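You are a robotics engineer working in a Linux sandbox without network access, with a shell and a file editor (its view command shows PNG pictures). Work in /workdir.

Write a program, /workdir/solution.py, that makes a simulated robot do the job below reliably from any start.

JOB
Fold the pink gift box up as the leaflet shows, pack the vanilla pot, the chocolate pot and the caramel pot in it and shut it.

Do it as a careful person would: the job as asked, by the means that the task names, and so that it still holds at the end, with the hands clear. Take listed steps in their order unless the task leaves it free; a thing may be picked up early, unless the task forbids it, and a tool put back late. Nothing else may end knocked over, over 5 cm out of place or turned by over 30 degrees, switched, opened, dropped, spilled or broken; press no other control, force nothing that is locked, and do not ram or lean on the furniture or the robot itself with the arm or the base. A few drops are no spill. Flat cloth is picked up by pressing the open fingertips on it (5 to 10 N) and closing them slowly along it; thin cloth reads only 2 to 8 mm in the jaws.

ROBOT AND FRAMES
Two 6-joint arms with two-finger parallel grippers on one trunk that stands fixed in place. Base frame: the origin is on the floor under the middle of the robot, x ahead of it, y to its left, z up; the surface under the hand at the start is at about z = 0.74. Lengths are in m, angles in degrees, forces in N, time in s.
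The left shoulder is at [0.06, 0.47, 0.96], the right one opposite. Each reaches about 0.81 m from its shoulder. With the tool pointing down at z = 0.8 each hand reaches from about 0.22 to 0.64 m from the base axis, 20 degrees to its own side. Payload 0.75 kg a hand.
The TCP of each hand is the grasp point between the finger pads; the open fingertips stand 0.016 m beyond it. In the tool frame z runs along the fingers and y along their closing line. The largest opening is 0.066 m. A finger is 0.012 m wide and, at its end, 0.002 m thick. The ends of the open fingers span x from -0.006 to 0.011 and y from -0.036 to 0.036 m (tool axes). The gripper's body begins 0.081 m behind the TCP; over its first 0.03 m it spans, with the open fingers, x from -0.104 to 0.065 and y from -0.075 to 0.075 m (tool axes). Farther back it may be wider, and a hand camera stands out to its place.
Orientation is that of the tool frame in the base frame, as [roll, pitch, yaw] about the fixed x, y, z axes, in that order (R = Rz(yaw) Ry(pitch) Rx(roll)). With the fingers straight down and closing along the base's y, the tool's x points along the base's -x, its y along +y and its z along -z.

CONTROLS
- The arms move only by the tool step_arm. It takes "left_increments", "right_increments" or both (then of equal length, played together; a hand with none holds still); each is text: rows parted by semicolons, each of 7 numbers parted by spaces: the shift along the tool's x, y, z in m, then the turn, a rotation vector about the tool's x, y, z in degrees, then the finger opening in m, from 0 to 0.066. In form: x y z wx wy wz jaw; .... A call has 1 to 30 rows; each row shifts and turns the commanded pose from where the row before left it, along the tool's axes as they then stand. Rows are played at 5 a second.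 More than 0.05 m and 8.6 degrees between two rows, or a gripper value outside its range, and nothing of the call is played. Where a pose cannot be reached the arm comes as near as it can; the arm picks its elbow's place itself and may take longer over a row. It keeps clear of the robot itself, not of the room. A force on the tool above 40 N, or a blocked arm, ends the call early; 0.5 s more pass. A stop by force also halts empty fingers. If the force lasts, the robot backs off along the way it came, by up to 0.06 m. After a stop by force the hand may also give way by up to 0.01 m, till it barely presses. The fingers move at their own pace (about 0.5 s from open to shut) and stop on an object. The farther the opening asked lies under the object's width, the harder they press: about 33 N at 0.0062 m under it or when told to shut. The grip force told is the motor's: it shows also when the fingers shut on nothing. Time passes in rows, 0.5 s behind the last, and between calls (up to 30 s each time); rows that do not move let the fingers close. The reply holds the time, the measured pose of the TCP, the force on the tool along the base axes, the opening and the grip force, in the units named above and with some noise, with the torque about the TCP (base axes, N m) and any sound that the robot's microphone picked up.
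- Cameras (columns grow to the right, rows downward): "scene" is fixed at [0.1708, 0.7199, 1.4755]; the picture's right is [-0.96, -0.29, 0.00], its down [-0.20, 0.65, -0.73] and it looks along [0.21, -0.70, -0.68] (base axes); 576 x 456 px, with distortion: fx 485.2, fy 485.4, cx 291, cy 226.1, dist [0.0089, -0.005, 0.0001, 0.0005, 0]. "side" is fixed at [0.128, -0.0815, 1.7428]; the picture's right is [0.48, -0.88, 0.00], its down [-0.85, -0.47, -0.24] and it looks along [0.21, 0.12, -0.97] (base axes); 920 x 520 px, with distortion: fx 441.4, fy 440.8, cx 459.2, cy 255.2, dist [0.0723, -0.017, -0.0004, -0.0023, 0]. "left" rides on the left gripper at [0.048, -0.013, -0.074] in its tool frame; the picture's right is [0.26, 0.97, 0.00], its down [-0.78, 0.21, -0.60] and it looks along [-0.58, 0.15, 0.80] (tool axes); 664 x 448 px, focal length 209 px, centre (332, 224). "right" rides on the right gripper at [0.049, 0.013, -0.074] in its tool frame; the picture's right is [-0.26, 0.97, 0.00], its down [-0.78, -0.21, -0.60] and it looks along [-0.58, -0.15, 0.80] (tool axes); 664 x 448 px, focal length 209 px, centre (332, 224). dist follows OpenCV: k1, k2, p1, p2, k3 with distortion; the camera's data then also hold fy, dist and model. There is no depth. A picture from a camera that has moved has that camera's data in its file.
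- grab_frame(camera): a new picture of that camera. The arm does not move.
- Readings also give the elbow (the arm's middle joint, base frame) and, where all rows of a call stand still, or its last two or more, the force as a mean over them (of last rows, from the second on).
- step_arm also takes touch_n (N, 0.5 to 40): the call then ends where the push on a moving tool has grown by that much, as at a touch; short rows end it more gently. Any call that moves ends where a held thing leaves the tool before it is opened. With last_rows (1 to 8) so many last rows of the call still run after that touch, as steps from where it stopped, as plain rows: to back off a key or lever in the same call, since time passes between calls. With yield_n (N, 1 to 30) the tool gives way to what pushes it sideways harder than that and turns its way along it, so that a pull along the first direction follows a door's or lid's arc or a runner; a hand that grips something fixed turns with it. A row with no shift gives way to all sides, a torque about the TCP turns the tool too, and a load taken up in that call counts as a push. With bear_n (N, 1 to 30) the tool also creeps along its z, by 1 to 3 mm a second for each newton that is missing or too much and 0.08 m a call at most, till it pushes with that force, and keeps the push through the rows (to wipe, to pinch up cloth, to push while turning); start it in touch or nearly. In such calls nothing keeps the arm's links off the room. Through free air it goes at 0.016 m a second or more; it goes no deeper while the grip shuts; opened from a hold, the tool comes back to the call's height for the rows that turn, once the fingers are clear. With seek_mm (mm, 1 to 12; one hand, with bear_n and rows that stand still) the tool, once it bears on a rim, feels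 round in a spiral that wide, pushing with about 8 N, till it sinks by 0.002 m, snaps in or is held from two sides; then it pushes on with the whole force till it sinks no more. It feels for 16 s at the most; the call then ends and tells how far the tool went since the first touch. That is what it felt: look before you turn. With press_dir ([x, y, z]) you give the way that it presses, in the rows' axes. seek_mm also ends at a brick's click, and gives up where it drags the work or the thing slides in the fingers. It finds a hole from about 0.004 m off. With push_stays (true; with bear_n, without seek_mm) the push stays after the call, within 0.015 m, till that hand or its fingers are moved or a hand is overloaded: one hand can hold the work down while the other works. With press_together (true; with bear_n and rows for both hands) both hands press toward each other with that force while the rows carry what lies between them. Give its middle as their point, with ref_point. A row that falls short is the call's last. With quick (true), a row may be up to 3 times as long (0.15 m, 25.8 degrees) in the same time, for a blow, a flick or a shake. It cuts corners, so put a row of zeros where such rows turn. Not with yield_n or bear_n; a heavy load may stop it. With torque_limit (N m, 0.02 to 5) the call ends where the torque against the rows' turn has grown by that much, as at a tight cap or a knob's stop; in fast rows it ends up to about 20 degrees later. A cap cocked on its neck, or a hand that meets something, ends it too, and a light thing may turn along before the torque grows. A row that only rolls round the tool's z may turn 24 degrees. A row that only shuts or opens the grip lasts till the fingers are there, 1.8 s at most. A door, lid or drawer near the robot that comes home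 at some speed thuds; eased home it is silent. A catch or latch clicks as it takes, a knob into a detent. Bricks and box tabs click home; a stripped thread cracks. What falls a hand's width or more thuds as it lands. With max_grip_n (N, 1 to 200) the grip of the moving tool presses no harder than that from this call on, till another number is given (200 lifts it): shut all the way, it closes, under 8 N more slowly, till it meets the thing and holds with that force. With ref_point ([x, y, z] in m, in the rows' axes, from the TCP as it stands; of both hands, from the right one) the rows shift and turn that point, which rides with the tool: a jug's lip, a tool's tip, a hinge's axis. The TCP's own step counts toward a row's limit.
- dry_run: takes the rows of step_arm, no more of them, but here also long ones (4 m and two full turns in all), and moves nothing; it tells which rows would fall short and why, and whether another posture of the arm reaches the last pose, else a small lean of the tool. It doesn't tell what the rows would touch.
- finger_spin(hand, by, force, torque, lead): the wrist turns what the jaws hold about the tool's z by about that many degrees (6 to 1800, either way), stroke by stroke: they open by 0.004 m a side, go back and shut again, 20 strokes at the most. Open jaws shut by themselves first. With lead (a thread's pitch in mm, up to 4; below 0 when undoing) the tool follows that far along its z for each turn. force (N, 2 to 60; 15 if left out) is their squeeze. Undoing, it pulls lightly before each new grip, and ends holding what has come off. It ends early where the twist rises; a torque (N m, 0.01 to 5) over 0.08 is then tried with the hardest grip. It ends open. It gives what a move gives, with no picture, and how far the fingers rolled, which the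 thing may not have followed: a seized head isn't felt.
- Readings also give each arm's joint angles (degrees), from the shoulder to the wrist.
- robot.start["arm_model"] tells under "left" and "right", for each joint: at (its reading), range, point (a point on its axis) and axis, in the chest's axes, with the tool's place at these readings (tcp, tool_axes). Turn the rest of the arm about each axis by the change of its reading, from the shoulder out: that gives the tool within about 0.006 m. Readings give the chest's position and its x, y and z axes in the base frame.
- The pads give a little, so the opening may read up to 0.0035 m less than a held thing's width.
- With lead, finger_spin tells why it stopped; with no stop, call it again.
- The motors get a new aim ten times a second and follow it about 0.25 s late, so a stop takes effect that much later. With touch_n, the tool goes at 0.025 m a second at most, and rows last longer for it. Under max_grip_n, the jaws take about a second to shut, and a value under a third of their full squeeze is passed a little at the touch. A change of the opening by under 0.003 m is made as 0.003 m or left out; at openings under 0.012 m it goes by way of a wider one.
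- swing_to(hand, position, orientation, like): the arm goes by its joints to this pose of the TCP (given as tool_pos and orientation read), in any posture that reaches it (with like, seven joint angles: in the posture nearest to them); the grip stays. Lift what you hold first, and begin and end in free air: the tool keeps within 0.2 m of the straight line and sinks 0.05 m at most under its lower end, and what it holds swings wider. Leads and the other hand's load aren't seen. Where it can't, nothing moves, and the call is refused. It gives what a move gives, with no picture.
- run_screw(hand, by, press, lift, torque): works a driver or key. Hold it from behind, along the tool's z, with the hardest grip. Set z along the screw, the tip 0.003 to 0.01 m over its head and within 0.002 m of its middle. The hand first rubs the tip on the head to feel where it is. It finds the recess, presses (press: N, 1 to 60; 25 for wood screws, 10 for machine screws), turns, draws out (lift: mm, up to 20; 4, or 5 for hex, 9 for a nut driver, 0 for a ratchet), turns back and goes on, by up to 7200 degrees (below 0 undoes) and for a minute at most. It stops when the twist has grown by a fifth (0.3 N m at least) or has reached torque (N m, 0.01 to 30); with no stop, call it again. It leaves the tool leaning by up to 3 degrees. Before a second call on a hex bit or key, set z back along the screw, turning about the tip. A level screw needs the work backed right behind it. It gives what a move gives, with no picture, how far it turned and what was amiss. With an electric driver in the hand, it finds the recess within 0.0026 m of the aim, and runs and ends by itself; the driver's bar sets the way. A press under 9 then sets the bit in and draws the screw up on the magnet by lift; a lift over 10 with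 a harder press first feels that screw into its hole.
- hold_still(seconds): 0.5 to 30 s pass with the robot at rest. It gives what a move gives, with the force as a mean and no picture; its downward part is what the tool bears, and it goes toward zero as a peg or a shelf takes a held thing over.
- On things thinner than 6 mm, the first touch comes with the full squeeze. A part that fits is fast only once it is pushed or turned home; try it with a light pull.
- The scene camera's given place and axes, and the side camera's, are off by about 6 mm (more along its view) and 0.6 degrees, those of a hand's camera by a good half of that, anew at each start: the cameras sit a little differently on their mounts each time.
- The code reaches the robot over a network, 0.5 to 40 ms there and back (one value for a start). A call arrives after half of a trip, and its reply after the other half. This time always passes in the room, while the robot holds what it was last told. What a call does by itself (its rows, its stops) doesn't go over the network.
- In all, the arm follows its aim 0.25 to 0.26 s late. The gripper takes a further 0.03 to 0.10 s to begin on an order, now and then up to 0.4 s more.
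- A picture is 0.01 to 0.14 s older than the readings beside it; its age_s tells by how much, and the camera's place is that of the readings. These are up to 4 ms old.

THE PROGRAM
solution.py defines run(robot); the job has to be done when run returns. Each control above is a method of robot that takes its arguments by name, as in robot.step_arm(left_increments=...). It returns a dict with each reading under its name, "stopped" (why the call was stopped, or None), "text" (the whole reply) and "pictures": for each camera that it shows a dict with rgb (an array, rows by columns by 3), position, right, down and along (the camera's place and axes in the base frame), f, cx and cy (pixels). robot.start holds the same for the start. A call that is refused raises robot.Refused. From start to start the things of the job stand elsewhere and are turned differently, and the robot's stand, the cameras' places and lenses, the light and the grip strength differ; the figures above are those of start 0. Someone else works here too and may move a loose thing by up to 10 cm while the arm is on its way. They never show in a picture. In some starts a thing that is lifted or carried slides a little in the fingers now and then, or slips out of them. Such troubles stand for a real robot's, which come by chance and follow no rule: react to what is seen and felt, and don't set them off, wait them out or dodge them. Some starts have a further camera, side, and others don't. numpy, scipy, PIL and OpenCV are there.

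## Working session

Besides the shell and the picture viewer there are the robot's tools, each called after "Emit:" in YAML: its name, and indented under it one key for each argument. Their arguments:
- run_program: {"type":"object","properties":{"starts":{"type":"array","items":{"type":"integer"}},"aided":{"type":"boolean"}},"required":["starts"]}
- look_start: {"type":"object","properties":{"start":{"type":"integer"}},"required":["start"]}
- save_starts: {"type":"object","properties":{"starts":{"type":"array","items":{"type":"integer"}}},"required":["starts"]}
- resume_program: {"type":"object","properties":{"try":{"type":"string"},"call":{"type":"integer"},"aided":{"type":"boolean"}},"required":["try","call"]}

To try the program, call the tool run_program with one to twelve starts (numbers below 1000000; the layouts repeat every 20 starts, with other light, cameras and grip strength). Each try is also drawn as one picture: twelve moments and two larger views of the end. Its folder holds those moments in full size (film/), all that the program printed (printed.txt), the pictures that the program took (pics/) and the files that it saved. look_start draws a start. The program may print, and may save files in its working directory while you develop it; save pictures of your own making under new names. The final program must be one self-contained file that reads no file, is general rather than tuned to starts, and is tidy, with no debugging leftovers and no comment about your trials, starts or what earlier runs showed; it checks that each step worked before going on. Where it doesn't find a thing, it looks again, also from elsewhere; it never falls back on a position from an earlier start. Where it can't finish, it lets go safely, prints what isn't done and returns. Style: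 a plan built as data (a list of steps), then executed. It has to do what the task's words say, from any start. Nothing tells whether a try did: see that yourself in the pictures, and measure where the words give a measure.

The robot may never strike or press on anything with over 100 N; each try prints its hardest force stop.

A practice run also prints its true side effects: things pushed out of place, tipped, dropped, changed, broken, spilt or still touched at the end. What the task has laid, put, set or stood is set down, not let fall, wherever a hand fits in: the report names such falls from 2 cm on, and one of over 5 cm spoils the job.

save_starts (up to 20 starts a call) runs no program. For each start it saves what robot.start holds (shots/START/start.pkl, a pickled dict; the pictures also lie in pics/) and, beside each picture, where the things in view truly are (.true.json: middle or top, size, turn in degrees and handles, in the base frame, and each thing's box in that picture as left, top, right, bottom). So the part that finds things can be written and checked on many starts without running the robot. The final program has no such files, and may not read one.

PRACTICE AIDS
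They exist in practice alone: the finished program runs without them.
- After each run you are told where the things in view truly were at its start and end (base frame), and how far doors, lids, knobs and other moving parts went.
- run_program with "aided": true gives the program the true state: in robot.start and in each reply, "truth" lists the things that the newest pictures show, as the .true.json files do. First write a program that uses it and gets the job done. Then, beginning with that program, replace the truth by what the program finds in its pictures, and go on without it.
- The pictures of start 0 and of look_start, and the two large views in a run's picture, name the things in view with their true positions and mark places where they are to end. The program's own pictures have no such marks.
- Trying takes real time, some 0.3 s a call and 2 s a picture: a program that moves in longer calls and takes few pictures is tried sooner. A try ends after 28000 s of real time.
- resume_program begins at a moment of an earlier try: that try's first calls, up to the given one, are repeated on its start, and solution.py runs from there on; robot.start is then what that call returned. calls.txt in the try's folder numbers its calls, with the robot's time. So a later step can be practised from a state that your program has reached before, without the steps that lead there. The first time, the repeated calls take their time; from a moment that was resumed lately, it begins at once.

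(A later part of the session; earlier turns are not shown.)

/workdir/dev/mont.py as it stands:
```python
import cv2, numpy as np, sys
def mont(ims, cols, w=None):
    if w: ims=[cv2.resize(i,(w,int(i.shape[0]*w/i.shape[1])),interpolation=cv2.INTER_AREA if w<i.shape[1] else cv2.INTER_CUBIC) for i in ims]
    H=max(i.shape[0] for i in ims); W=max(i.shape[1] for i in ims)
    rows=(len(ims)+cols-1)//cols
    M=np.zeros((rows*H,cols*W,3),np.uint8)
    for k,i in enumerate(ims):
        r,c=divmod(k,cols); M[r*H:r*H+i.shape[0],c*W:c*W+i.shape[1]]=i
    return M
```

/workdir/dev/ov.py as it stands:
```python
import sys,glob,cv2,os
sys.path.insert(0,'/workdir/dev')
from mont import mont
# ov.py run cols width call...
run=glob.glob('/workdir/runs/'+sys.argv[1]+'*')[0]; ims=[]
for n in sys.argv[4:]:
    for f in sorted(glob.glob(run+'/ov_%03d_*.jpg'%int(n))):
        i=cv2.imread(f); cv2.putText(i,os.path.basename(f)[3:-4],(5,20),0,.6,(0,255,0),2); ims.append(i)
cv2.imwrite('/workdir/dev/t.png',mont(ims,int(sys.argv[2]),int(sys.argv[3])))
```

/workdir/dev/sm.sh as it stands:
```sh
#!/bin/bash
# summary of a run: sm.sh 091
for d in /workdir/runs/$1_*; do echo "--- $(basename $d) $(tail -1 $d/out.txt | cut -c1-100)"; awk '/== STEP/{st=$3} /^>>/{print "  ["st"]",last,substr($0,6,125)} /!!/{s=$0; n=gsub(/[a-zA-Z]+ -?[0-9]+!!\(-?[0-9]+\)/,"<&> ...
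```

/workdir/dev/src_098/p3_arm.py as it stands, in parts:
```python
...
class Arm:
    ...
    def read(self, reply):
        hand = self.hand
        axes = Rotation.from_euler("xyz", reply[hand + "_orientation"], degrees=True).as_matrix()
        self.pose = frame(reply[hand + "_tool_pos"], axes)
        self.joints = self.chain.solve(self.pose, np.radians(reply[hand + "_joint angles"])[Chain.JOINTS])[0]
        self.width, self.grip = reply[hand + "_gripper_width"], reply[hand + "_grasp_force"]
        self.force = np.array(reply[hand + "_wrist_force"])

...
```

```bash
cd /workdir && bash dev/sm.sh 098 10; cat dev/st.sh
```

```text
--- 098_start34 == FAILED 15 raise the right end wall
  [7] 93 <ri 16!!(0)>
  [14] 198 <lfe 95!!(85)>
  [15] 221 raise the right end wall: the right hand missed the inner wall
  [15] 229 <B 81!!(92)>
  [15] 232 <B 90!!(81)>
  [15] 245 raise the right end wall: the right hand missed the inner wall
  [15] 268 raise the right end wall: the right hand missed the inner wall
  [15] 289 raise the right end wall: the right hand missed the inner wall
--- 098_start35 == END @ 456 00:08
  [5] 62 start the left wing: not folded far enough: left wing
  [14] 205 <lfe 95!!(86)>
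  [15] 217 <lbe 96!!(85)>
--- 098_start36 == FAILED 15 raise the right end wall
  [4] 50 <F 17!!(8)><lfe -9!!(0)><rfe -12!!(0)>
  [4] 50 raise the front wall: not folded far enough: front
  [4] 54 <F 16!!(8)><lfe -8!!(0)><rfe -11!!(0)>
  [4] 65 <lfe -9!!(0)><rfe -11!!(0)>
  [4] 65 raise the front wall: not folded far enough: front
  [4] 69 <lfe -8!!(0)><rfe -10!!(0)>
  [7] 123 <ri 16!!(3)>
  [8] 132 <ri 12!!(3)>
  [15] 248 raise the right end wall: the right hand missed the inner wall
  [15] 268 raise the right end wall: the right hand missed the inner wall
--- 098_start37 == END @ 467 00:16
  [3] 40 start the front wall: stopped in row 1 (left hand): the force on the tool passed its limit at 45 N (the readings are from aft
  [5] 92 start the left wing: not folded far enough: left wing
  [14] 236 <lfe 94!!(85)>
--- 098_start38 == END @ 455 01:04
  [3] 36 start the front wall: not folded far enough: front
  [5] 76 start the left wing: not folded far enough: left wing
  [14] 221 <lfe 95!!(86)>
--- 098_start39 == END @ 477 59:46
  [3] 40 start the front wall: not folded far enough: front
  [5] 79 start the left wing: not folded far enough: left wing
  [22] 379 pack the caramel pot: the fingers don't get down beside the caramel pot
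--- 098_start40 == END @ 477 00:51
  [9] 125 <lbe -1!!(-8)>
  [10] 130 <lbe -0!!(-8)>
  [26] 468 <T 88!!(96)>
--- 098_start41 == END @ 434 58:13
--- 098_start42 == END @ 444 58:36
  [5] 62 start the left wing: not folded far enough: left wing
--- 098_start43 == END @ 596 08:59
  [4] 66 <rfe -11!!(-4)>
  [5] 84 start the left wing: not folded far enough: left wing
  [7] 138 start the right end: not folded far enough: right inner
  [16] 344 lock the right end wall: the tab has not clicked
  [16] 353 <B 88!!(79)>
  [18] 417 lock the left end wall: stopped in row 2 (right hand): the force on the tool passed its limit at 40 N (the readings are from 
  [18] 423 <lt 39!!(26)><li 64!!(75)>
--- 098_start44 == END @ 449 59:55
  [14] 213 <lfe 99!!(87)>
  [15] 225 <lbe 96!!(84)>
--- 098_start45 == END @ 439 58:26
  [3] 37 start the front wall: not folded far enough: front
  [26] 428 <T 92!!(100)>
#!/bin/bash
# st.sh 091 start step [step2]
sed -n "/== STEP $3 /,/== STEP $((${4:-$3}+1)) /p" /workdir/runs/$1_start$2/out.txt | cut -c1-${W:-190} | sed 's/ | $//'
```

```bash
cd /workdir && W=200 bash dev/st.sh 098 34 7; grep -n "ri=" runs/098_start34/out.txt | cut -c1-220 | head -30
```

```text
== STEP 7 start the right end @ 78 32:24
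79 pry:76 r 101,11,67 e1.1,2.2,-0.5 j16.0/0 | box 350,175,741 -92 t0
80 pry:76 r 329,-31,180 e-1.2,1.6,0.7 j65.9/0
81 pry:77 l 191,-22,50 e2.4,0.4,-1.0 j65.5/0
82 look pry:77 l 165/182 err 1,1,-0.2
83 pry:79 l 190,-22,8 e-0.4,-0.7,0.6 j65.5/0
84 pry:79 l 190,-22,8 e-0.8,-0.6,-0.9 j65.5/0
85 pry:79 l 190,-22,8 e-0.1,0.9,0.7 j65.5/0
86 pry:81 l 190,-22,-1 e0.9,0.1,1.3 j64.7/0 F-11,-7,24
87 pry:83 l 190,-22,-1 e1.1,0.0,1.3 j64.4/0 F0,1,24
89 pry:92 l 188,-22,8 e1.3,-0.6,1.1 j60.8/6 F7,3,8 | ri=9 rt=8
90 pry:92 l 178,-22,20 e-1.8,-0.2,-3.6 j41.7/0 F-2,-2,18 | ri=0 rt=1
91 pry:96 l 190,-22,70 e0.9,-0.3,0.8 j65.9/0 | box 351,179,741 -93 t0
93 look pry:99 l 142/224 s 282/284 err -1,0,0.4 ri 16!!(0)
== STEP 8 lift the back wall @ 93 33:23
80:89 pry:92 l 188,-22,8 e1.3,-0.6,1.1 j60.8/6 F7,3,8 | ri=9 rt=8
81:90 pry:92 l 178,-22,20 e-1.8,-0.2,-3.6 j41.7/0 F-2,-2,18 | ri=0 rt=1
```

```bash
cd /workdir && cat dev/rp.py; cat dev/t4.py | head -40; python3 dev/ov.py 098_start34 2 660 92 93; W=200 bash dev/st.sh 098 36 3 4; W=200 bash dev/st.sh 098 36 7
```

```text
"""replay saved looks offline"""
import sys,pickle,glob,time,os
os.environ['OMP_NUM_THREADS']=os.environ['OPENBLAS_NUM_THREADS']='1'
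sys.path.insert(0,'/workdir/dev')
from lab import *
def load(f):
    pre,folds,pics,th=pickle.load(open(f,'rb')); tr=pickle.loads(pre); out=[]
    for cam,png,d in pics:
        t=d['told']; p=Picture(cam,dict(rgb=cv2.imdecode(png,1),right=t[:3,0],down=t[:3,1],along=t[:3,2],position=t[:3,3],f=d['focal'][0],fy=d['focal'][1],cx=d['centre'][0]+.5,cy=d['centre'][1]+.5,dist=d['lens']),d['joints'],d['jaws']); out.append(p)
    return tr,folds,out,th
def line(tr,th,folds):
    txt=[]
    if 'pink gift box' in th: b=th['pink gift box']; txt.append('err %.0f,%.0f,%.1f'%(*((tr.x[:2]-b['centre'][:2])/MM),np.degrees(tr.x[5])-b['yaw']))
    txt+=['%s %.0f%s(%.0f)'%(short(n),tr.angle(n),'!!' if abs(tr.angle(n)-th[n]['now'])>7 else '',th[n]['now']) for n in INDEX if n in th and n!='floor' and (n in (folds or ()) or abs(tr.angle(n)-th[n]['now'])>4)]
    txt+=['%s %.0f(?)'%(short(n),tr.angle(n)) for n in folds or () if n not in th]
    return ' '.join(txt)
"""replay hard looks through relocate"""
from rp import *
from multiprocessing import Pool
def one(k):
    s,n=k.split('_'); tr,folds,pics,th=load(f'/workdir/runs/096_start{s}/look_{n}.pkl'); folds=dict(folds or {}); t=time.time()
    tr.loosen(2*MM); fit=tr.relocate(pics,folds,{n:tr.angle(n) for n in folds})
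    return k,len(pics),'m%.2f'%fit.match,'%.0fs'%(time.time()-t),line(tr,th,folds),'| L %.0f T %.0f'%(tr.angle('lid'),tr.angle('tuck')),tr.strays(fit)
if __name__=='__main__':
    ks=sys.argv[1:] or '23_171 27_196 29_159 30_195 33_173 25_402 28_499 30_429 32_410 24_164 29_299 29_338 29_342 29_359 29_385 29_389 29_397 29_407 29_412 29_425 29_446 29_456 29_460 30_450 32_433 33_461 33_465 26_440'.split()
    with Pool() as p:
        for r in p.imap(one,ks): print(*r)
== STEP 3 start the front wall @ 22 29:23
23 pry:74 r 75,25,101 e0.0,1.4,-0.7 j0.0/26
24 pry:74 r 75,25,15 e-0.3,-1.6,2.5 j0.0/26
25 pry:74 r 75,25,1 e-0.7,-1.2,1.4 j0.0/26 F7,-4,24
26 pry:77 l -40,-76,50 e-0.1,-0.1,-0.2 j65.7/0 | box 351,179,741 -89 t0
27 look pry:77 l 77/80 err -5,-4,0.4
28 pry:79 l -40,-76,8 e0.9,0.4,-0.4 j65.7/0
29 pry:79 l -40,-76,8 e-0.1,-0.4,-0.7 j65.7/0
30 pry:81 l -40,-76,-1 e-1.4,-0.3,0.3 j65.7/0 F-1,-1,22
31 pry:83 l -40,-76,-1 e-1.4,-0.3,0.2 j65.3/0 F-1,-3,26
33 pry:92 l -40,-73,8 e-1.4,-0.7,-0.5 j60.7/10 F-6,-6,25 | F=18
34 pry:92 l -40,-65,18 e-1.5,3.0,-5.3 j40.3/0 F-0,1,14 | F=6
35 pry:96 l -40,-76,70 e-0.2,-0.3,-0.4 j66.0/0
37 look pry:99 l 75/83 s 208/208 err -5,-4,-0.4 F 12(6)
== STEP 4 raise the front wall @ 37 30:27
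38 fold_front:121 l 22,-80,66 e-0.4,0.3,0.2 j66.0/0
39 look fold_front:121 l 100/120 err -4,-4,-0.1 F 11(6)
40 fold_front:123 l 22,-79,22 e-0.7,-0.6,-0.1 j66.0/0
41 fold_front:124 l 22,-79,7 e-1.5,-0.6,-1.7 j66.0/0
42 fold_front:124 l 22,-79,7 e-0.5,-0.6,-0.6 j66.0/0
43 fold_front:126 l 22,-72,7 e0.1,0.8,0.5 j66.0/0 F-4,-5,3
45 fold_front:127 l 22,18,26 e-3.0,2.6,-1.7 j66.0/0 F-3,-4,3 | F=8
47 fold_front:129 l 22,-23,45 e0.8,1.7,0.0 j66.0/0
48 fold_front:132 l -2,-26,111 e0.1,2.4,0.5 j66.0/0
50 look fold_front:132 l 71/122 s 166/186 err -5,-4,0.7 F 17!!(8) lfe -9!!(0) rfe -12!!(0)
>>   raise the front wall: not folded far enough: front
51 fold_front:121 l 22,-78,71 e1.1,1.6,1.0 j66.0/0
54 look fold_front:121 l 94/133 r 35/39 s 190/195 err -5,-4,0.8 F 16!!(8) lfe -8!!(0) rfe -11!!(0)
55 fold_front:123 l 22,-79,25 e-0.5,-0.5,0.6 j66.0/0
56 fold_front:124 l 22,-79,10 e-1.2,1.1,0.0 j66.0/0
57 fold_front:124 l 22,-79,10 e-1.4,-0.4,-1.5 j66.0/0
58 fold_front:126 l 22,-72,10 e0.1,0.7,0.7 j66.0/0 F-4,-7,2
60 fold_front:127 l 22,18,26 e-2.8,2.8,-1.1 j66.0/0 F-3,-5,3
62 fold_front:129 l 22,-23,45 e0.9,0.0,0.3 j66.0/0
63 fold_front:132 l -1,-27,111 e-1.9,1.4,-1.1 j66.0/0
65 look fold_front:132 l 63/96 s 165/185 err -5,-4,0.8 F 11(8) lfe -9!!(0) rfe -11!!(0)
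>>   raise the front wall: not folded far enough: front
66 fold_front:121 l 22,-80,65 e1.2,0.3,1.6 j66.0/0
69 look fold_front:121 l 93/139 r 33/39 s 204/204 err -5,-4,0.8 lfe -8!!(0) rfe -10!!(0)
70 fold_front:123 l 22,-79,22 e0.1,-0.7,0.3 j66.0/0
71 fold_front:124 l 22,-79,7 e-1.5,-0.4,-1.2 j66.0/0
72 fold_front:124 l 22,-79,7 e0.4,1.3,-0.4 j66.0/0
73 fold_front:126 l 22,-72,7 e1.0,0.9,0.8 j66.0/0 F-4,-6,3
75 fold_front:127 l 22,18,26 e0.6,0.7,0.5 j66.0/0 F-6,-6,10 | box 354,180,741 -89 t0 F=145 lfe=-12 rfe=-12
77 fold_front:129 l 22,-23,45 e0.6,-0.2,-0.6 j66.0/0 | F=87 lfe=-10 rfe=-10
78 fold_front:132 l -2,-27,110 e-0.6,1.0,-1.3 j66.0/0
80 look fold_front:132 l 123/127 s 184/184 err -5,-4,0.0 F 87(87)
== STEP 5 start the left wing @ 80 33:59
== STEP 7 start the right end @ 108 36:00
109 pry:76 r 102,11,66 e-2.1,0.3,1.4 j15.8/0 | box 352,177,741 -89 t0
110 pry:76 r 326,-44,181 e-2.7,2.4,1.6 j66.0/0
111 pry:77 l 190,-22,50 e-0.2,-2.0,0.1 j66.0/0
112 look pry:77 l 175/198 err -4,-2,-0.7
113 pry:79 l 190,-22,8 e-1.4,1.3,1.5 j66.0/0
114 pry:79 l 190,-22,8 e-0.3,1.6,-0.4 j66.0/0
115 pry:79 l 190,-22,8 e0.4,0.4,-0.6 j66.0/0
116 pry:81 l 190,-22,-1 e-1.4,-0.6,-0.1 j65.3/0 F-11,-6,23
117 pry:83 l 190,-22,-1 e-1.4,-0.6,-0.1 j65.3/0 F-2,-1,24
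119 pry:92 l 187,-22,8 e0.3,-1.3,-0.3 j62.0/6 F10,5,8 | ri=10 rt=8
120 pry:92 l 178,-22,20 e-4.0,-0.6,-5.6 j41.3/0 F-3,-1,19 | ri=3 rt=1
121 pry:96 l 190,-22,70 e1.0,-0.1,-0.1 j66.0/0 | box 353,180,741 -90 t0
123 look pry:99 l 141/204 s 119/119 err -6,-4,-0.3 ri 16!!(3)
== STEP 8 lift the back wall @ 123 37:03
```

View /workdir/dev/t.png

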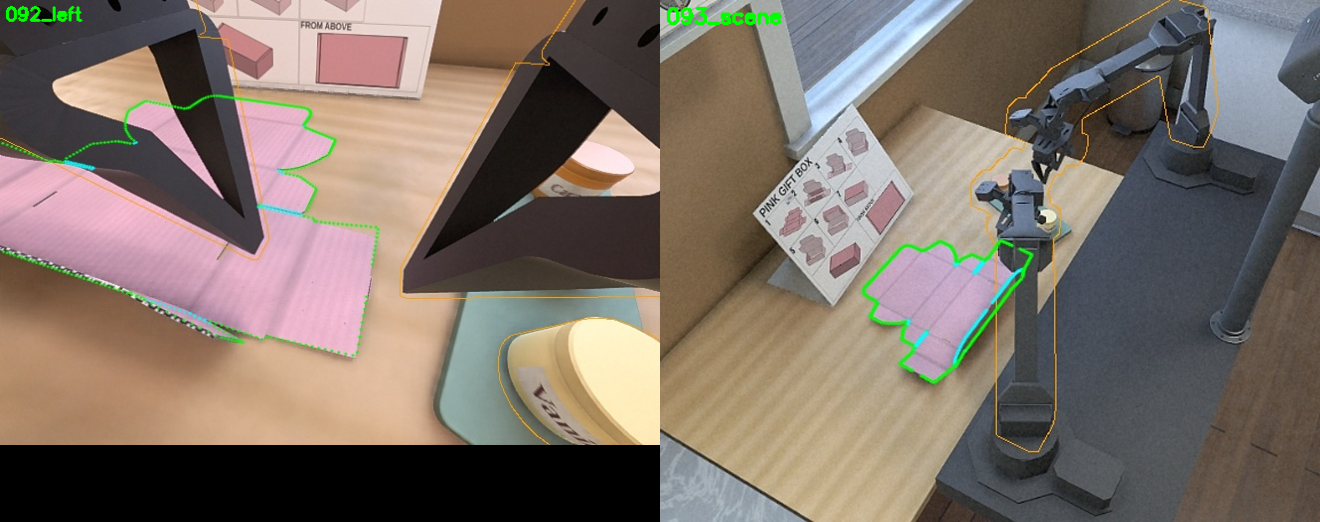

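```bash
cd /workdir && cat > dev/t6.py <<'EOF'
import glob,re,sys
for step,key in ((3,'F'),(5,'lw'),(6,'li'),(7,'ri')):
    print('STEP',step)
    for d in sorted(glob.glob('/workdir/runs/09[4-9]_*')+glob.glob('/workdir/runs/1*')):
        try: t=open(d+'/out.txt').read()
        except: continue
        m=re.search(r'== STEP %d .*?(?=== STEP|== FAILED|\Z)'%step,t,re.S)
        if not m: continue
        out=[];cur=[]
        for l in m.group(0).split('\n'):
            if re.match(r'\d+ pry:92',l):
                j=re.search(r'j([\d.]+)/',l).group(1); a=re.search(r' %s=(-?\d+)'%key,l.split('|')[-1]); cur.append('%s%s'%(j[:2],'@'+a.group(1) if a else ''))
            if 'look pry:99' in l:
                a=re.search(r' %s (-?\d+)(!!)?\((-?\d+)\)'%key,l); out.append(' '.join(cur)+(' -> %s(%s)'%(a.group(1),a.group(3)) if a else ' ?')); cur=[]
        print('  ',d[-11:].replace('_start','/'),' | '.join(out))
EOF
python3 dev/t6.py | awk '/STEP/{print; next} {printf "%-62s%s", $0, (++n%2? "":"\n")}' | cut -c1-200
```

```text
STEP 3
   094/10 60@18 40@4 -> 4(4) | 60@22 52@45 52 -> 19(20)          094/11 60@18 40@13 -> 11(13) | 59@31 50@54 50 -> 25(28)    
   094/12 61@18 41@9 -> 9(9) | 61@27 54@52 53 -> 22(25)          094/13 60@17 54@42 53 -> 17(19)                            
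   094/14 60@17 57@44 55@42 -> 19(20)                            094/15 60@18 53@41 53 -> 17(19)                            
   094/16 60@17 42@7 -> 8(7) | 60@25 52@48 52 -> 22(24)          094/17 60@17 52@40 52 -> 16(18)                            
   094/18 61@17 52@40 52 -> 16(18)                               094/19 62@18 43@16 -> 14(16)                               
   /094/8 59@17 42@8 -> 13(8)                                    /094/9 60@17 52@40 52 -> 13(15)                            
   096/22 56@16 54@40 53 -> 15(18)                               096/23 57@18 55@43 55 -> 18(20)                            
   096/24 60@17 52@40 52 -> 16(17)                               096/25 60@17 53@40 53 -> 16(18)                            
   096/26 55@17 53@41 53 -> 17(19)                               096/27 60@17 41@8 -> 9(8) | 57@26 52@50 52 -> 22(24)       
   096/28 42 -> 2(0) | 57@17 40@7 -> 11(7)                       096/29 58@17 52@40 52 -> 16(18)                            
   096/30 50 41 -> 2(0) | 62@18 41@5 -> 6(5) | 60@23 54@48 53 -> 21(22)   096/31 61@18 41@6 -> 5(6) | 59@24 53@48 52 -> 22(23)       
   096/32 61@18 42@4 -> 8(4) | 61@23 53@46 53 -> 20(21)          096/33 60@18 40@11 -> 11(11) | 59@29 54@56 52@54 -> 24(27) 
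   098/34 55@17 55@42 55 -> 18(20)                               098/35 59@17 53@41 53 -> 16(17)                            
   098/36 60@18 40@6 -> 12(6)                                    098/37 58@17 52@40 52 -> 16(18)                            
   098/38 61@18 40@4 -> 4(4) | 61@22 52@45 52 -> 20(22)          098/39 59@17 39@9 -> 9(9) | 57@27 52@51 52 -> 24(25)       
   098/40 61@18 53@40 53 -> 16(18)                               098/41 60@17 52@41 52 -> 15(18)                            
   098/42 56@17 52@41 52 -> 16(18)                               098/43 59@17 53@41 53 -> 17(18)                            
   098/44 59@16 52@40 52 -> 16(17)                               098/45 44 -> 2(0) | 59@17 55@42 53@40 -> 17(18)            
STEP 5
   094/10 61@20 43@11 -> 12(11)                                  094/11 61@20 58@39 58 -> 16(18)                            
   094/12 60@21 58@39 58 -> 16(18)                               094/13 60@21 58@39 58 -> 16(18)                            
   094/14 60@21 58@38 58 -> 17(17)                               094/15 61@21 58@39 58 -> 17(18)                            
   094/16 60@20 43@4 -> 9(4) | 60@24 57@43 57 -> 16(20)          094/17 60@20 43@7 -> 9(7) | 60@28 57@46 57 -> 20(23)       
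   094/18 61@20 59@38 59 -> 16(18)                               094/19 59@20 57@37 57 -> 16(17)                            
   /094/8 61@20 57@38 56 -> 17(17)                               /094/9 60@20 58@38 58 -> 16(17)                            
   096/22 59@20 57@38 57 -> 15(17)                               096/23 61@20 59@39 59 -> 14(18)                            
   096/24 60@20 58@39 58 -> 15(18)                               096/25 61@20 43@10 -> 11(10) | 59@30 56@49 56 -> 21(24)    
   096/26 60@21 42@6 -> 9(6) | 59@27 57@45 57 -> 19(22)          096/27 59@19 45@12 -> 10(12) | 56@32 54@51 53 -> 20(25)    
   096/28 60@21 58@39 58 -> 17(17)                               096/29 60@20 57@38 57 -> 15(17)                            
   096/30 60@20 58@39 58 -> 15(17)                               096/31 46@3 -> 4(3) | 61@24 59@43 59 -> 18(20)             
   096/32 59@20 57@38 57 -> 15(17)                               096/33 61@21 59@39 59 -> 15(18)                            
   098/34 60@20 58@39 58 -> 15(18)                               098/35 43@2 -> 4(2) | 60@22 57@41 57 -> 18(19)             
   098/36 61@20 59@39 59 -> 17(18)                               098/37 59@20 44@8 -> 10(8) | 60@29 57@48 57 -> 21(24)      
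   098/38 60@20 43@7 -> 9(7) | 59@28 56@46 56 -> 19(22)          098/39 61@20 41@6 -> 9(6) | 60@26 57@45 57 -> 17(22)       
   098/40 60@20 57@38 57 -> 17(17)                               098/41 60@20 57@38 57 -> 13(17)                            
   098/42 61@20 40@9 -> 10(9) | 58@30 55@47 55 -> 20(23)         098/43 47 43 -> 4(1) | 60@21 58@40 58 -> 15(18)            
   098/44 60@20 58@38 57 -> 15(17)                               098/45 60@21 58@39 58 -> 14(17)                            
STEP 6
   094/10 61@10 57@50 57 -> 25(25)                               094/11 61@10 58@47 58@51 -> 25(25)                         
   094/12 61@10 57@48 57@50 -> 25(24)                            094/13 61@10 58@50 58 -> 25(25)                            
   094/14 62@10 58@48 58@51 -> 24(24)                            094/15 61@10 55@48 55 -> 24(24)                            
   094/16 61@10 58@45 57@48 -> 22(23)                            094/17 60@10 56@49 56 -> 25(24)                            
   094/18 62@10 58@48 58@50 -> 24(24)                            094/19 60@9 57@48 57 -> 24(24)                             
   /094/8 62@10 58@52 58 -> 26(26)                               /094/9 61@10 58@50 58 -> 25(25)                            
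   096/22 61@10 58@50 57 -> 25(25)                               096/23 62@10 58@50 58 -> 25(25)                            
   096/24 61@10 58@51 58 -> 25(26)                               096/25 62@10 58@49 58@50 -> 24(25)                         
   096/26 61@10 57@47 57@49 -> 24(24)                            096/27 59@9 57@46 56 -> 22(23)                             
   096/28 62@10 58@52 58 -> 25(26)                               096/29 60@10 57@47 57@50 -> 24(24)                         
   096/30 63@10 59@50 59 -> 24(25)                               096/31 62@10 57@48 57@51 -> 24(24)                         
   096/32 60@10 54@48 54 -> 23(24)                               096/33 63@10 59@52 58 -> 26(26)                            
   098/34 62@10 58@51 58 -> 24(26)                               098/35 61@10 57@50 57 -> 26(25)                            
   098/36 61@10 55@46 55 -> 24(23)                               098/37 62@10 58@50 58 -> 25(25)                            
   098/38 56@10 54@44 54@47 -> 22(22)                            098/39 61@10 58@47 57@49 -> 24(24)                         
   098/40 62@10 58@51 58 -> 25(26)                               098/41 62@10 58@48 58@50 -> 25(24)                         
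   098/42 60@10 57@50 57 -> 25(25)                               098/43 62@10 56@50 56 -> 25(25)                            
   098/44 61@10 57@51 57 -> 24(26)                               098/45 62@10 58@51 58 -> 24(26)                            
STEP 7
   094/10 62@9 57@44 56@49 -> 25(24)                             094/11 62@9 58@47 58@49 -> 24(24)                          
   094/12 62@10 54@45 54 -> 22(21)                               094/13 61@10 58@47 57@49 -> 25(24)                         
   094/14 61@10 54@46 54 -> 23(23)                               094/15 60@9 57@42 56@47 -> 23(22)                          
   094/16 63@10 59@47 58@51 -> 26(25)                            094/17 59@10 55@46 55 -> 24(22)                            
   094/18 60@10 56@49 56 -> 26(25)                               094/19 60@10 53@44 53 -> 22(21)                            
   /094/8 61@10 57@48 57 -> 24(24)                               /094/9 61@9 56@41 55@44 -> 20(20)                          
   096/22 62@10 58@48 58 -> 25(24)                               096/23 62@10 58@48 58@51 -> 26(25)                         
   096/24 61@10 57@45 57@48 -> 24(23)                            096/25 62@10 56@48 56 -> 25(24)                            
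   096/26 59@9 52@44 52 -> 21(21)                                096/27 62@10 43@4 -> 3(4) | 61@16 53@48 53@50 -> 25(24)    
   096/28 62@10 53@43 51 -> 20(20)                               096/29 61@9 56@45 56@47 -> 23(23)                          
   096/30 62@10 58@47 58@49 -> 25(24)                            096/31 61@9 54@43 54 -> 23(21)                             
   096/32 63@10 58@47 58@50 -> 24(24)                            096/33 62@10 57@44 56@48 -> 23(22)                         
   098/34 60@9 41@0 -> 16(0)                                     098/35 59@10 57@44 56@48 -> 24(23)                         
   098/36 62@10 41@3 -> 16(3)                                    098/37 62@10 58@45 58@49 -> 24(23)                         
   098/38 62@10 56@43 56@48 -> 24(23)                            098/39 61@9 56@43 56@46 -> 23(22)                          
   098/40 62@9 53@43 53 -> 26(21)                                098/41 61@10 52@44 52 -> 20(21)                            
   098/42 61@10 52@45 52 -> 22(22)                               098/43 42 -> 0(1) | 62@10 58@49 58@51 -> 26(25)            
   098/44 60@10 55@41 55@47 -> 23(22)                            098/45 61@10 57@44 56@49 -> 24(23)                         
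```

```bash
cd /workdir && W=170 bash dev/st.sh 098 37 3 | head -30; W=170 bash dev/st.sh 098 39 22; 
```

```text
== STEP 3 start the front wall @ 24 29:24
25 pry:74 r 75,25,101 e0.9,0.7,-2.3 j0.0/24
26 pry:74 r 75,25,15 e-0.8,0.1,1.8 j0.0/24
27 pry:74 r 75,25,1 e-0.7,0.0,1.2 j0.0/23 F-2,1,22
28 pry:77 l -40,-76,50 e-1.1,-0.2,0.5 j66.0/0
29 look pry:77 l 78/81 err -5,2,-0.0
30 pry:79 l -40,-76,8 e-0.0,0.0,0.7 j66.0/0
31 pry:81 l -40,-76,-1 e-0.1,0.4,1.1 j66.0/0 F-0,1,34
32 pry:83 l -40,-76,-1 e-0.1,0.5,1.3 j66.0/0 F-5,-3,10
34 pry:88 l -40,-70,6 e-1.4,0.7,-0.7 j52.8/0
35 pry:79 l -40,-76,8 e0.0,0.4,-1.3 j66.0/0
36 pry:79 l -40,-76,8 e-0.8,-0.4,-0.7 j66.0/0
37 pry:79 l -40,-76,8 e0.5,-0.2,0.5 j66.0/0
38 pry:81 l -40,-76,-1 e-0.2,-0.5,2.0 j65.6/0 F-2,-1,27
39 pry:83 l -40,-76,-1 e-0.2,-0.4,1.9 j65.6/0 F0,-0,29
40 TEXT ['stopped in row 1 (left hand): the force on the tool passed its limit at 45 N (the readings are from after the stop); the commanded']
>>   start the front wall: stopped in row 1 (left hand): the force on the tool passed its limit at 45 N (the readings are from after the stop); the commanded pose is now 
43 let_go:43 l -39,-85,71 e0.2,1.1,-0.6 j66.0/0
44 let_go:43 l -215,-39,160 e0.2,1.0,0.2 j66.0/0
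45 let_go:43 r 99,15,67 e-0.0,0.4,-1.7 j16.0/0 | box 348,169,741 -92 t0
46 let_go:43 r 325,-30,180 e0.7,-1.0,-0.8 j66.0/0
49 look carry_out:60 l 172/175 r 75/77 s 312/315 err -5,4,0.5 F -1(0)
50 pry:74 r 75,25,101 e-1.0,0.3,0.2 j0.0/23
51 pry:74 r 75,25,15 e0.3,2.2,1.2 j0.0/23
52 pry:74 r 75,25,1 e1.0,0.7,0.8 j0.0/23 F8,-4,21
53 pry:77 l -40,-76,50 e-0.8,-0.3,-1.4 j66.0/0
54 look pry:77 l 78/81 err -5,3,0.4
55 pry:79 l -40,-76,8 e1.2,0.9,1.1 j66.0/0
56 pry:79 l -40,-76,8 e-0.2,0.6,-0.4 j66.0/0
57 pry:81 l -40,-76,-1 e-1.0,-0.2,1.1 j66.0/0 F-1,-0,29
== STEP 22 pack the caramel pot @ 372 53:29
373 hover_over:83 r 194,141,107 e-0.1,2.6,2.2 j65.9/0
374 look sight_pots:49 r 116/120 err -7,1,0.2
375 hover_over:83 r 192,144,77 e-1.5,-0.7,-0.0 j65.9/0
376 look sight_pots:49 r 48/54 err -7,1,0.2
377 grip_pot:97 r 192,144,62 e-1.1,-1.0,1.5 j65.9/0
378 grip_pot:98 r 192,144,37 e0.2,0.8,-2.2 j65.9/0
379 grip_pot:98 r 192,144,37 e2.5,-2.2,-2.4 j65.9/0
>>   pack the caramel pot: the fingers don't get down beside the caramel pot
380 let_go:43 r 203,140,104 e-2.8,2.0,5.0 j65.9/0
381 let_go:43 r 220,-10,181 e-1.9,-2.7,5.5 j65.9/0
383 let_go:43 r 220,-10,181 e0.1,1.2,-0.5 j65.9/0
386 look carry_out:60 l 61/73 r 131/147 s 223/266 err -7,0,0.0 L -36(-36) lw 12(13)
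387 hover_over:83 r 191,144,107 e-0.1,0.6,-0.9 j65.9/0
388 look sight_pots:49 r 113/116 err -7,1,0.2
389 hover_over:83 r 192,143,77 e0.6,1.3,2.4 j65.9/0
390 look sight_pots:49 r 45/46 err -7,1,0.1
391 grip_pot:97 r 191,145,62 e0.8,0.8,-0.2 j65.9/0
392 grip_pot:98 r 191,145,37 e0.1,1.7,-1.0 j65.9/0
393 grip_pot:98 r 191,145,37 e0.3,-1.4,-1.7 j65.9/0
394 grip_pot:101 r 191,145,37 e0.9,-0.7,-0.5 j47.7/23
395 carry_pot:110 r 191,145,98 e-0.0,-1.0,-2.6 j47.7/23 | car 473,-131,832 t0
396 carry_pot:111 r 58,1,98 e0.5,-3.4,0.3 j47.7/23 | car 335,12,835 t1
397 look carry_pot:113 r 142/176 err -7,0,0.0
398 carry_pot:119 r 58,1,80 e0.3,-0.7,0.5 j47.7/23 | car 338,11,817 t1
399 carry_pot:119 r 58,1,80 e-0.0,-0.3,-0.4 j47.7/23
400 carry_pot:120 r 58,1,60 e0.6,-0.2,-0.8 j47.7/23 | car 338,11,796 t1
401 carry_pot:121 r 58,1,38 e-0.1,1.0,-1.0 j47.7/23 | car 339,12,773 t1
402 carry_pot:122 r 58,1,26 e0.5,0.4,1.5 j47.7/23 F1,0,11 | car 339,11,764 t1
403 carry_pot:125 r 58,1,27 e-1.6,-0.0,-0.7 j55.7/0
404 carry_pot:126 r 58,1,112 e-0.6,0.3,2.1 j55.7/0
405 look sight_pots:49 r 159/196 err -7,0,0.1
pots cho -7,-2,-0 car -7,-1,-0 van -7,-3,-0
== STEP 23 fold the lid's wings @ 405 54:37
```

```bash
cd /workdir && W=170 bash dev/st.sh 098 43 16 | head -60;  W=170 bash dev/st.sh 098 43 18 | head -30
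```

```text
== STEP 16 lock the right end wall @ 307 50:33
308 lock_end:128 l -103,19,7 e0.0,-0.2,0.4 j0.8/30 F2,2,0
309 roll_over:86 r 195,0,122 e-2.7,1.3,1.2 j0.0/23
310 roll_over:89 r 195,0,72 e0.8,1.4,-1.6 j0.0/22 | box 346,62,744 -91 t1 van 353,-189,771 t0
311 roll_over:89 r 130,-0,90 e-0.5,0.9,1.0 j0.0/22 | ri=28 ro=64
312 roll_over:89 r 112,-0,71 e-0.8,-0.5,0.5 j45.2/1 | box 345,63,742 -92 t1 ri=46 ro=78 rt=10
313 roll_over:89 r 93,-0,53 e-1.2,1.1,4.8 j46.0/0 | ri=66 ro=90 rt=14
314 roll_over:89 r 88,-0,41 e-1.4,-0.3,-0.3 j38.2/0 | ri=114 rt=10
315 TEXT ['stopped in row 6 (right hand): the held thing left the tool; the commanded pose is now the measured one']
317 roll_over:93 r 103,-0,38 e-0.5,2.0,1.3 j10.1/1 | box 345,61,742 -92 t1 rbe=90 ri=131 rt=37
318 roll_over:93 r 104,-0,38 e-0.1,1.1,0.5 j5.1/29 | ri=128 rt=52
319 lock_end:133 l -103,-1,76 e1.5,0.8,0.1 j17.2/0 | box 342,62,742 -92 t1 lbe=87
321 lock_end:133 l -140,-0,102 e-0.1,0.8,0.9 j0.0/22
322 lock_end:133 l -140,-0,16 e-1.3,2.7,-0.7 j0.0/22
323 lock_end:133 l -140,-0,2 e-0.8,1.1,0.0 j0.0/23 F-1,-1,22 | box 340,62,742 -92 t1
325 look lock_end:134 l 16/27 r 34/49 err 4,1,1.1
326 press_strip:111 r 102,2,38 e0.3,0.0,0.1 j5.1/29 F3,-5,3 | ri=126 rt=54
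327 press_strip:112 r 97,9,55 e7.1,9.0,-1.3 j56.9/1 F2,-1,1 | box 340,59,744 -91 t2
328 press_strip:114 r 97,9,48 e9.3,14.2,-0.2 j56.9/1 F-8,6,14 | box 342,57,741 -90 t0
329 press_strip:117 r 98,9,47 e8.1,14.2,1.0 j56.9/0 F-6,4,16
330 press_strip:118 r 98,9,46 e8.3,14.3,1.9 j56.9/1 F4,2,19
331 press_strip:118 r 98,9,46 e8.4,14.5,1.8 j56.9/1 F-6,6,30
332 press_strip:118 r 98,9,46 e8.4,14.6,1.9 j56.9/1 F5,1,29
333 press_strip:118 r 98,9,46 e8.1,14.8,2.0 j56.9/1 F2,2,33
334 press_strip:117 r 99,9,47 e6.9,14.2,1.2 j56.9/1 F-11,6,9
335 press_strip:118 r 99,9,46 e7.0,14.2,2.1 j56.9/1 F0,3,17
336 press_strip:118 r 99,9,46 e7.1,14.4,2.1 j57.3/1 F7,2,25
337 press_strip:118 r 99,9,46 e7.1,14.6,2.1 j57.3/1 F-2,4,33
338 press_strip:117 r 97,9,47 e9.0,14.5,0.9 j57.3/1 F-1,2,9
339 press_strip:118 r 97,9,46 e9.1,14.7,1.8 j57.3/1 F-1,3,22
340 press_strip:118 r 97,9,46 e9.2,14.8,1.8 j57.3/1 F5,1,29
341 press_strip:118 r 97,9,46 e9.1,14.9,1.7 j57.3/1 F10,-1,30
342 press_strip:118 r 97,9,46 e9.2,15.0,1.7 j57.3/2 F3,2,31
343 press_strip:118 r 97,9,46 e9.2,15.0,1.6 j57.3/2 F6,1,32 | ri=124 rt=55
344 press_strip:119 r 106,24,73 e-4.1,-6.4,-7.7 j57.3/1 | box 339,58,749 -91 t4 lo=4
>>   lock the right end wall: the tab has not clicked
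345 let_go:43 l -153,8,70 e0.4,-0.2,-0.3 j16.0/0 | box 342,48,741 -89 t0 lo=0 lw=16 rbe=88 rfe=88 ri=87 ro=77 rt=31
346 let_go:43 l -326,-39,161 e0.0,1.1,0.4 j65.9/0 | B=86 L=-39 ri=86
347 let_go:43 r 87,-5,132 e-0.6,-1.4,-1.7 j65.9/0 | box 339,49,741 -89 t0 B=79 ri=74 ro=52
348 let_go:43 r 214,-31,181 e-0.7,-0.9,-0.8 j65.9/0
351 look carry_out:60 l 96/106 r 192/195 s 85/87 err 1,2,-0.1 F 89(86) B 79(79) L -38(-39) lfe 92(91) lbe 88(87) li 22(24) lw 14(16) rfe 90(88) rbe 91(87) ro 50(52) rt 37
352 stand_wall:227 l -104,21,111 e-2.3,-2.1,-3.7 j65.9/0
353 look stand_wall:227 l 81/106 err 2,1,-0.6 B 88!!(79) lbe 90(87) rt 37(31)
354 stand_wall:230 l -104,19,11 e-1.0,-1.0,-1.2 j32.0/0
355 stand_wall:230 l -104,19,11 e0.7,0.9,0.8 j32.0/0
356 stand_wall:231 l -104,19,11 e-0.1,-0.1,-0.8 j0.8/29 | box 338,47,741 -89 t0 lbe=90
357 stand_wall:232 l -103,18,7 e-0.4,0.9,-0.4 j0.8/29 F5,4,7 | B=86
358 stand_wall:235 l -104,19,6 e-0.6,-1.1,-3.6 j0.8/29 F2,1,15 | B=92
359 lock_end:128 l -105,18,3 e0.1,-0.2,0.1 j0.8/29 F2,2,1
360 roll_over:86 r 144,-0,107 e2.6,0.2,-3.2 j59.7/0
361 roll_over:89 r 144,-0,57 e-1.6,-0.7,1.7 j59.7/0
362 roll_over:89 r 92,-0,60 e1.1,0.7,-0.8 j53.8/0 | ro=80
363 roll_over:89 r 88,-0,41 e0.8,-0.4,-1.6 j37.8/0 | box 338,49,741 -90 t0 ri=93 ro=86 rt=36
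364 roll_over:93 r 103,-0,38 e-1.6,0.2,0.8 j8.6/1 | rbe=90 rfe=90 ri=128 ro=90 rt=45
365 roll_over:93 r 104,-0,38 e-1.0,-0.7,0.4 j5.1/23 | rt=52
366 lock_end:133 l -105,-3,70 e2.0,0.3,0.8 j16.8/0 | box 338,47,741 -90 t0 lbe=87 ri=126
368 lock_end:133 l -140,0,102 e1.7,0.9,1.2 j0.0/22
369 lock_end:133 l -140,-0,16 e-0.2,-0.3,-0.7 j0.0/23
370 lock_end:133 l -140,-0,2 e-1.3,-0.1,-0.5 j0.0/22 F-4,-4,20
373 look lock_end:134 l 22/35 r 20/47 s 107/108 err 1,2,0.5 ri 131(126)
== STEP 18 lock the left end wall @ 405 56:53
406 roll_over:86 l -195,-8,122 e1.2,0.2,1.9 j0.0/23
407 roll_over:89 l -195,-8,72 e0.4,0.7,-0.5 j0.0/22
408 roll_over:89 l -130,-8,90 e-1.2,0.5,0.3 j0.0/23 | box 337,47,742 -91 t1 li=28 lo=65 lt=2
409 roll_over:89 l -112,-8,71 e0.0,-1.3,0.8 j44.9/0 | lbe=89 li=43 lo=79 lt=8
410 roll_over:89 l -93,-8,53 e-0.1,0.8,0.8 j46.4/0 | li=67 lo=90 lt=13
411 roll_over:89 l -88,-8,41 e-0.8,1.2,0.5 j38.2/0 | li=107 lt=10
412 roll_over:93 l -102,-8,38 e0.5,2.5,0.3 j10.9/10 | li=138 lt=25
413 roll_over:93 l -104,-8,38 e-0.3,1.1,-0.2 j6.2/14 | li=130 lt=45
415 TEXT ['stopped in row 2 (right hand): the force on the tool passed its limit at 40 N (the readings are from after the stop); the commande']
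417 lock_end:133 r 103,-20,73 e3.0,22.4,-66.4 j17.2/0 | li=127 lt=52
>>   lock the left end wall: stopped in row 2 (right hand): the force on the tool passed its limit at 40 N (the readings are from after the stop); the commanded pose is n
418 let_go:43 l -106,-22,106 e-0.1,-0.5,-2.3 j21.1/0 | box 335,48,741 -90 t0 li=75 lo=52 lt=26
419 let_go:43 l -341,-35,162 e1.2,1.2,0.0 j65.5/0
420 let_go:43 r 199,-24,182 e0.4,-0.8,1.9 j65.9/0
423 look carry_out:60 l 58/78 r 145/156 s 65/67 err 2,2,-0.1 L -39(-40) lfe 92(90) lbe 91(88) lo 51(52) lt 39!!(26) li 64!!(75) lw 16(17)
424 clamp_end:31 r 103,-0,95 e0.2,-0.9,-0.4 j65.9/0
425 look clamp_end:31 r 96/108 err 4,1,-0.0
426 clamp_end:33 r 103,-0,20 e0.9,1.0,-0.2 j29.6/0
427 clamp_end:34 r 103,-0,3 e-1.3,1.1,2.8 j11.3/0 F2,-1,15
428 clamp_end:35 r 103,-0,2 e-1.8,1.3,4.3 j5.1/29 F6,-3,24 | ri=86
429 roll_over:86 l -144,-8,107 e0.7,1.3,-0.9 j59.7/0 | box 336,50,742 -90 t0
430 roll_over:89 l -144,-8,57 e-1.1,0.8,0.4 j59.7/0
431 roll_over:89 l -92,-8,60 e-2.6,-1.0,-1.7 j53.8/0 | lo=82
432 roll_over:89 l -88,-8,41 e-1.9,1.0,-0.2 j38.2/1 | li=90 lo=90 lt=30
433 roll_over:93 l -102,-8,38 e-1.6,4.0,0.3 j9.4/1 | li=130 lt=39
434 roll_over:93 l -104,-8,38 e-1.9,2.7,-0.3 j5.1/18 | li=128 lt=51
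435 lock_end:133 r 102,-20,73 e-1.1,0.1,-0.2 j21.1/0 | box 332,46,741 -91 t0 lt=53 ri=84
436 lock_end:133 r 104,0,158 e-0.2,-1.4,-2.2 j0.0/21
437 lock_end:133 r 104,-0,71 e1.4,-0.7,-1.2 j0.0/21 | li=126
```

```bash
cd /workdir && python3 dev/ov.py 098_start43 2 660 324 325 371 372; for s in 35 37 38 39 40 41 42 43 44 45; do echo "-- $s"; grep -E "lock_end:13[34]|press_strip:112" runs/098_start$s/out.txt | grep -E "look|press_strip" | cut -c1-120; done; W=170 bash dev/st.sh 098 43 15 | tail -12
```

```text
-- 35
254 look lock_end:134 l 23/36 r 40/43 err -1,-1,-0.4 lbe 90(85) | 
256 press_strip:112 r 98,9,55 e1.0,0.3,-2.3 j58.4/0 F4,-3,-0 | box 335,63,744 -92 t2
299 look lock_end:134 l 57/64 r 48/60 err -1,-1,-0.5 lfe 86(90) | 
301 press_strip:112 l -98,9,55 e-1.2,-3.3,-1.1 j58.4/0 F2,-2,0 | box 330,70,745 -91 t2
-- 37
284 look lock_end:134 l 24/36 r 23/26 err -2,4,0.1 | 
286 press_strip:112 r 99,9,55 e1.2,0.9,-2.0 j58.4/0 F3,-1,0 | box 342,58,744 -94 t2
328 look lock_end:134 l 54/59 r 45/49 err -2,5,0.2 lfe 85(90) | 
330 press_strip:112 l -98,9,55 e-0.5,-1.1,-2.3 j58.4/1 F1,-1,0 | box 341,62,744 -94 t2 B=88
-- 38
268 look lock_end:134 l 43/43 r 36/38 err -4,4,0.6 | 
270 press_strip:112 r 98,9,55 e0.7,0.4,-3.5 j57.1/0 F3,-2,0 | box 349,61,743 -93 t1
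313 look lock_end:134 l 58/65 r 56/57 err -4,4,0.9 | 
315 press_strip:112 l -98,9,55 e-0.5,-0.5,-1.9 j57.1/1 F-1,-2,1 | box 348,67,744 -92 t2
-- 39
276 look lock_end:134 l 30/42 r 46/50 s 156/179 err -7,-1,-0.1 | 
278 press_strip:112 r 98,9,55 e1.3,0.8,-2.3 j57.0/0 F4,-3,-0 | box 344,62,744 -94 t2
323 look lock_end:134 l 53/56 r 44/51 err -7,-3,-0.6 lfe 94(90) | 
325 press_strip:112 l -99,9,55 e-2.1,-0.1,-1.7 j57.0/1 F0,-3,1 | box 346,68,744 -93 t2
-- 40
273 look lock_end:134 l 25/38 r 13/41 s 109/112 err 3,0,-0.2 | 
275 press_strip:112 r 99,9,55 e0.8,0.5,-3.7 j56.4/0 F3,-2,1 | box 328,63,744 -93 t1
318 look lock_end:134 l 38/50 r 43/55 err 1,-1,-1.1 | 
320 press_strip:112 l -98,9,55 e-1.5,-1.1,-1.3 j58.2/0 F-2,-2,2 | box 325,70,741 -92 t0 lt=49
-- 41
244 look lock_end:134 l 30/44 r 48/54 err -3,-0,-0.2 | 
246 press_strip:112 r 98,9,55 e1.4,1.6,-2.6 j56.8/0 F0,-1,0 | box 346,65,743 -92 t1
291 look lock_end:134 l 60/64 r 50/55 err -3,0,-0.5 | 
293 press_strip:112 l -98,9,55 e-0.8,-0.6,-2.2 j57.0/0 F-1,-3,1 | box 346,68,744 -92 t1
-- 42
254 look lock_end:134 l 29/42 r 51/56 s 146/149 err 1,1,-0.2 lbe 90(83) | 
256 press_strip:112 r 98,9,55 e1.6,0.9,-1.6 j56.9/1 F-3,-1,1 | box 335,61,744 -94 t2
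302 look lock_end:134 l 49/53 r 45/51 err -1,1,-0.0 rt 92(96) ri 88(83) | 
304 press_strip:112 l -98,9,55 e-0.9,-1.4,-2.9 j56.9/0 F-3,-4,1 | 
-- 43
325 look lock_end:134 l 16/27 r 34/49 err 4,1,1.1 | 
327 press_strip:112 r 97,9,55 e7.1,9.0,-1.3 j56.9/1 F2,-1,1 | box 340,59,744 -91 t2
373 look lock_end:134 l 22/35 r 20/47 s 107/108 err 1,2,0.5 ri 131(126) | 
375 press_strip:112 r 98,9,55 e0.8,2.0,-0.8 j56.9/0 F-0,-3,-0 | box 336,45,743 -91 t1
440 look lock_end:134 l 41/42 r 51/56 err 1,3,0.2 | 
442 press_strip:112 l -98,9,55 e-0.4,1.2,-0.5 j56.9/0 F-1,-2,1 | box 332,48,745 -91 t2
-- 44
261 look lock_end:134 l 26/37 r 31/37 err -3,5,0.7 lbe 91(84) ri 130(126) | 
263 press_strip:112 r 99,9,55 e1.0,2.1,-1.8 j58.7/0 F-0,-2,-0 | box 339,62,744 -93 t1
306 look lock_end:134 l 62/68 r 37/52 err -3,3,0.3 | 
308 press_strip:112 l -99,9,55 e-0.6,0.9,-0.2 j58.4/0 F0,-3,1 | box 338,68,744 -92 t2
-- 45
251 look lock_end:134 l 41/41 r 43/48 err 3,-1,-1.0 | 
253 press_strip:112 r 98,9,55 e1.1,0.9,-0.9 j57.1/1 F4,-2,-0 | box 337,64,744 -92 t2 lo=2
297 look lock_end:134 l 43/45 r 45/54 err 3,-2,-0.5 | 
299 press_strip:112 l -99,9,55 e-0.6,1.7,-0.4 j57.1/1 F1,-2,1 | box 335,68,745 -92 t2
295 raise_end:58 r 217,-0,29 e-0.0,1.8,-0.5 j29.6/0
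296 raise_end:59 r 217,-0,14 e-0.3,-0.0,-0.4 j29.6/0 | ri=22
297 raise_end:61 r 184,0,40 e-5.1,0.8,4.4 j0.8/28 | ri=44 ro=8 rt=8
298 raise_end:66 r 116,-0,100 e0.5,0.0,-2.0 j0.8/29 | box 363,163,743 -98 t1 ri=15 ro=77 rt=-2
299 raise_end:68 l -1,0,7 e-7.5,5.5,0.3 j0.8/29 F-7,-4,7 r 221,7,98 e1.3,1.3,-4.3 j0.8/29 F-7,3,-2 | box 348,68,742 -92 t1 lbe=93 ri=22 ro=67 rt=1
300 raise_end:68 l -102,14,7 e-2.3,2.2,0.1 j0.8/30 F-1,0,5 r 119,-2,98 e0.9,0.6,-2.8 j0.8/29 F-8,5,-2 | box 345,63,742 -91 t0 ri=18 ro=74 rt=-1
301 raise_end:69 l -106,20,7 e0.0,0.4,-0.2 j0.8/29 F-0,-3,25
303 raise_end:71 r 154,-0,84 e-0.0,1.1,-0.1 j39.8/0 | ri=26 ro=38 rt=1
304 raise_end:72 r 163,-7,123 e-2.6,-0.8,0.8 j55.8/0
305 raise_end:73 r 160,-8,123 e0.6,-0.3,-0.4 j65.9/0
307 look raise_end:73 r 145/150 s 183/187 err 2,2,-0.1 ro 41(38) ri 23(26)
== STEP 16 lock the right end wall @ 307 50:33
```

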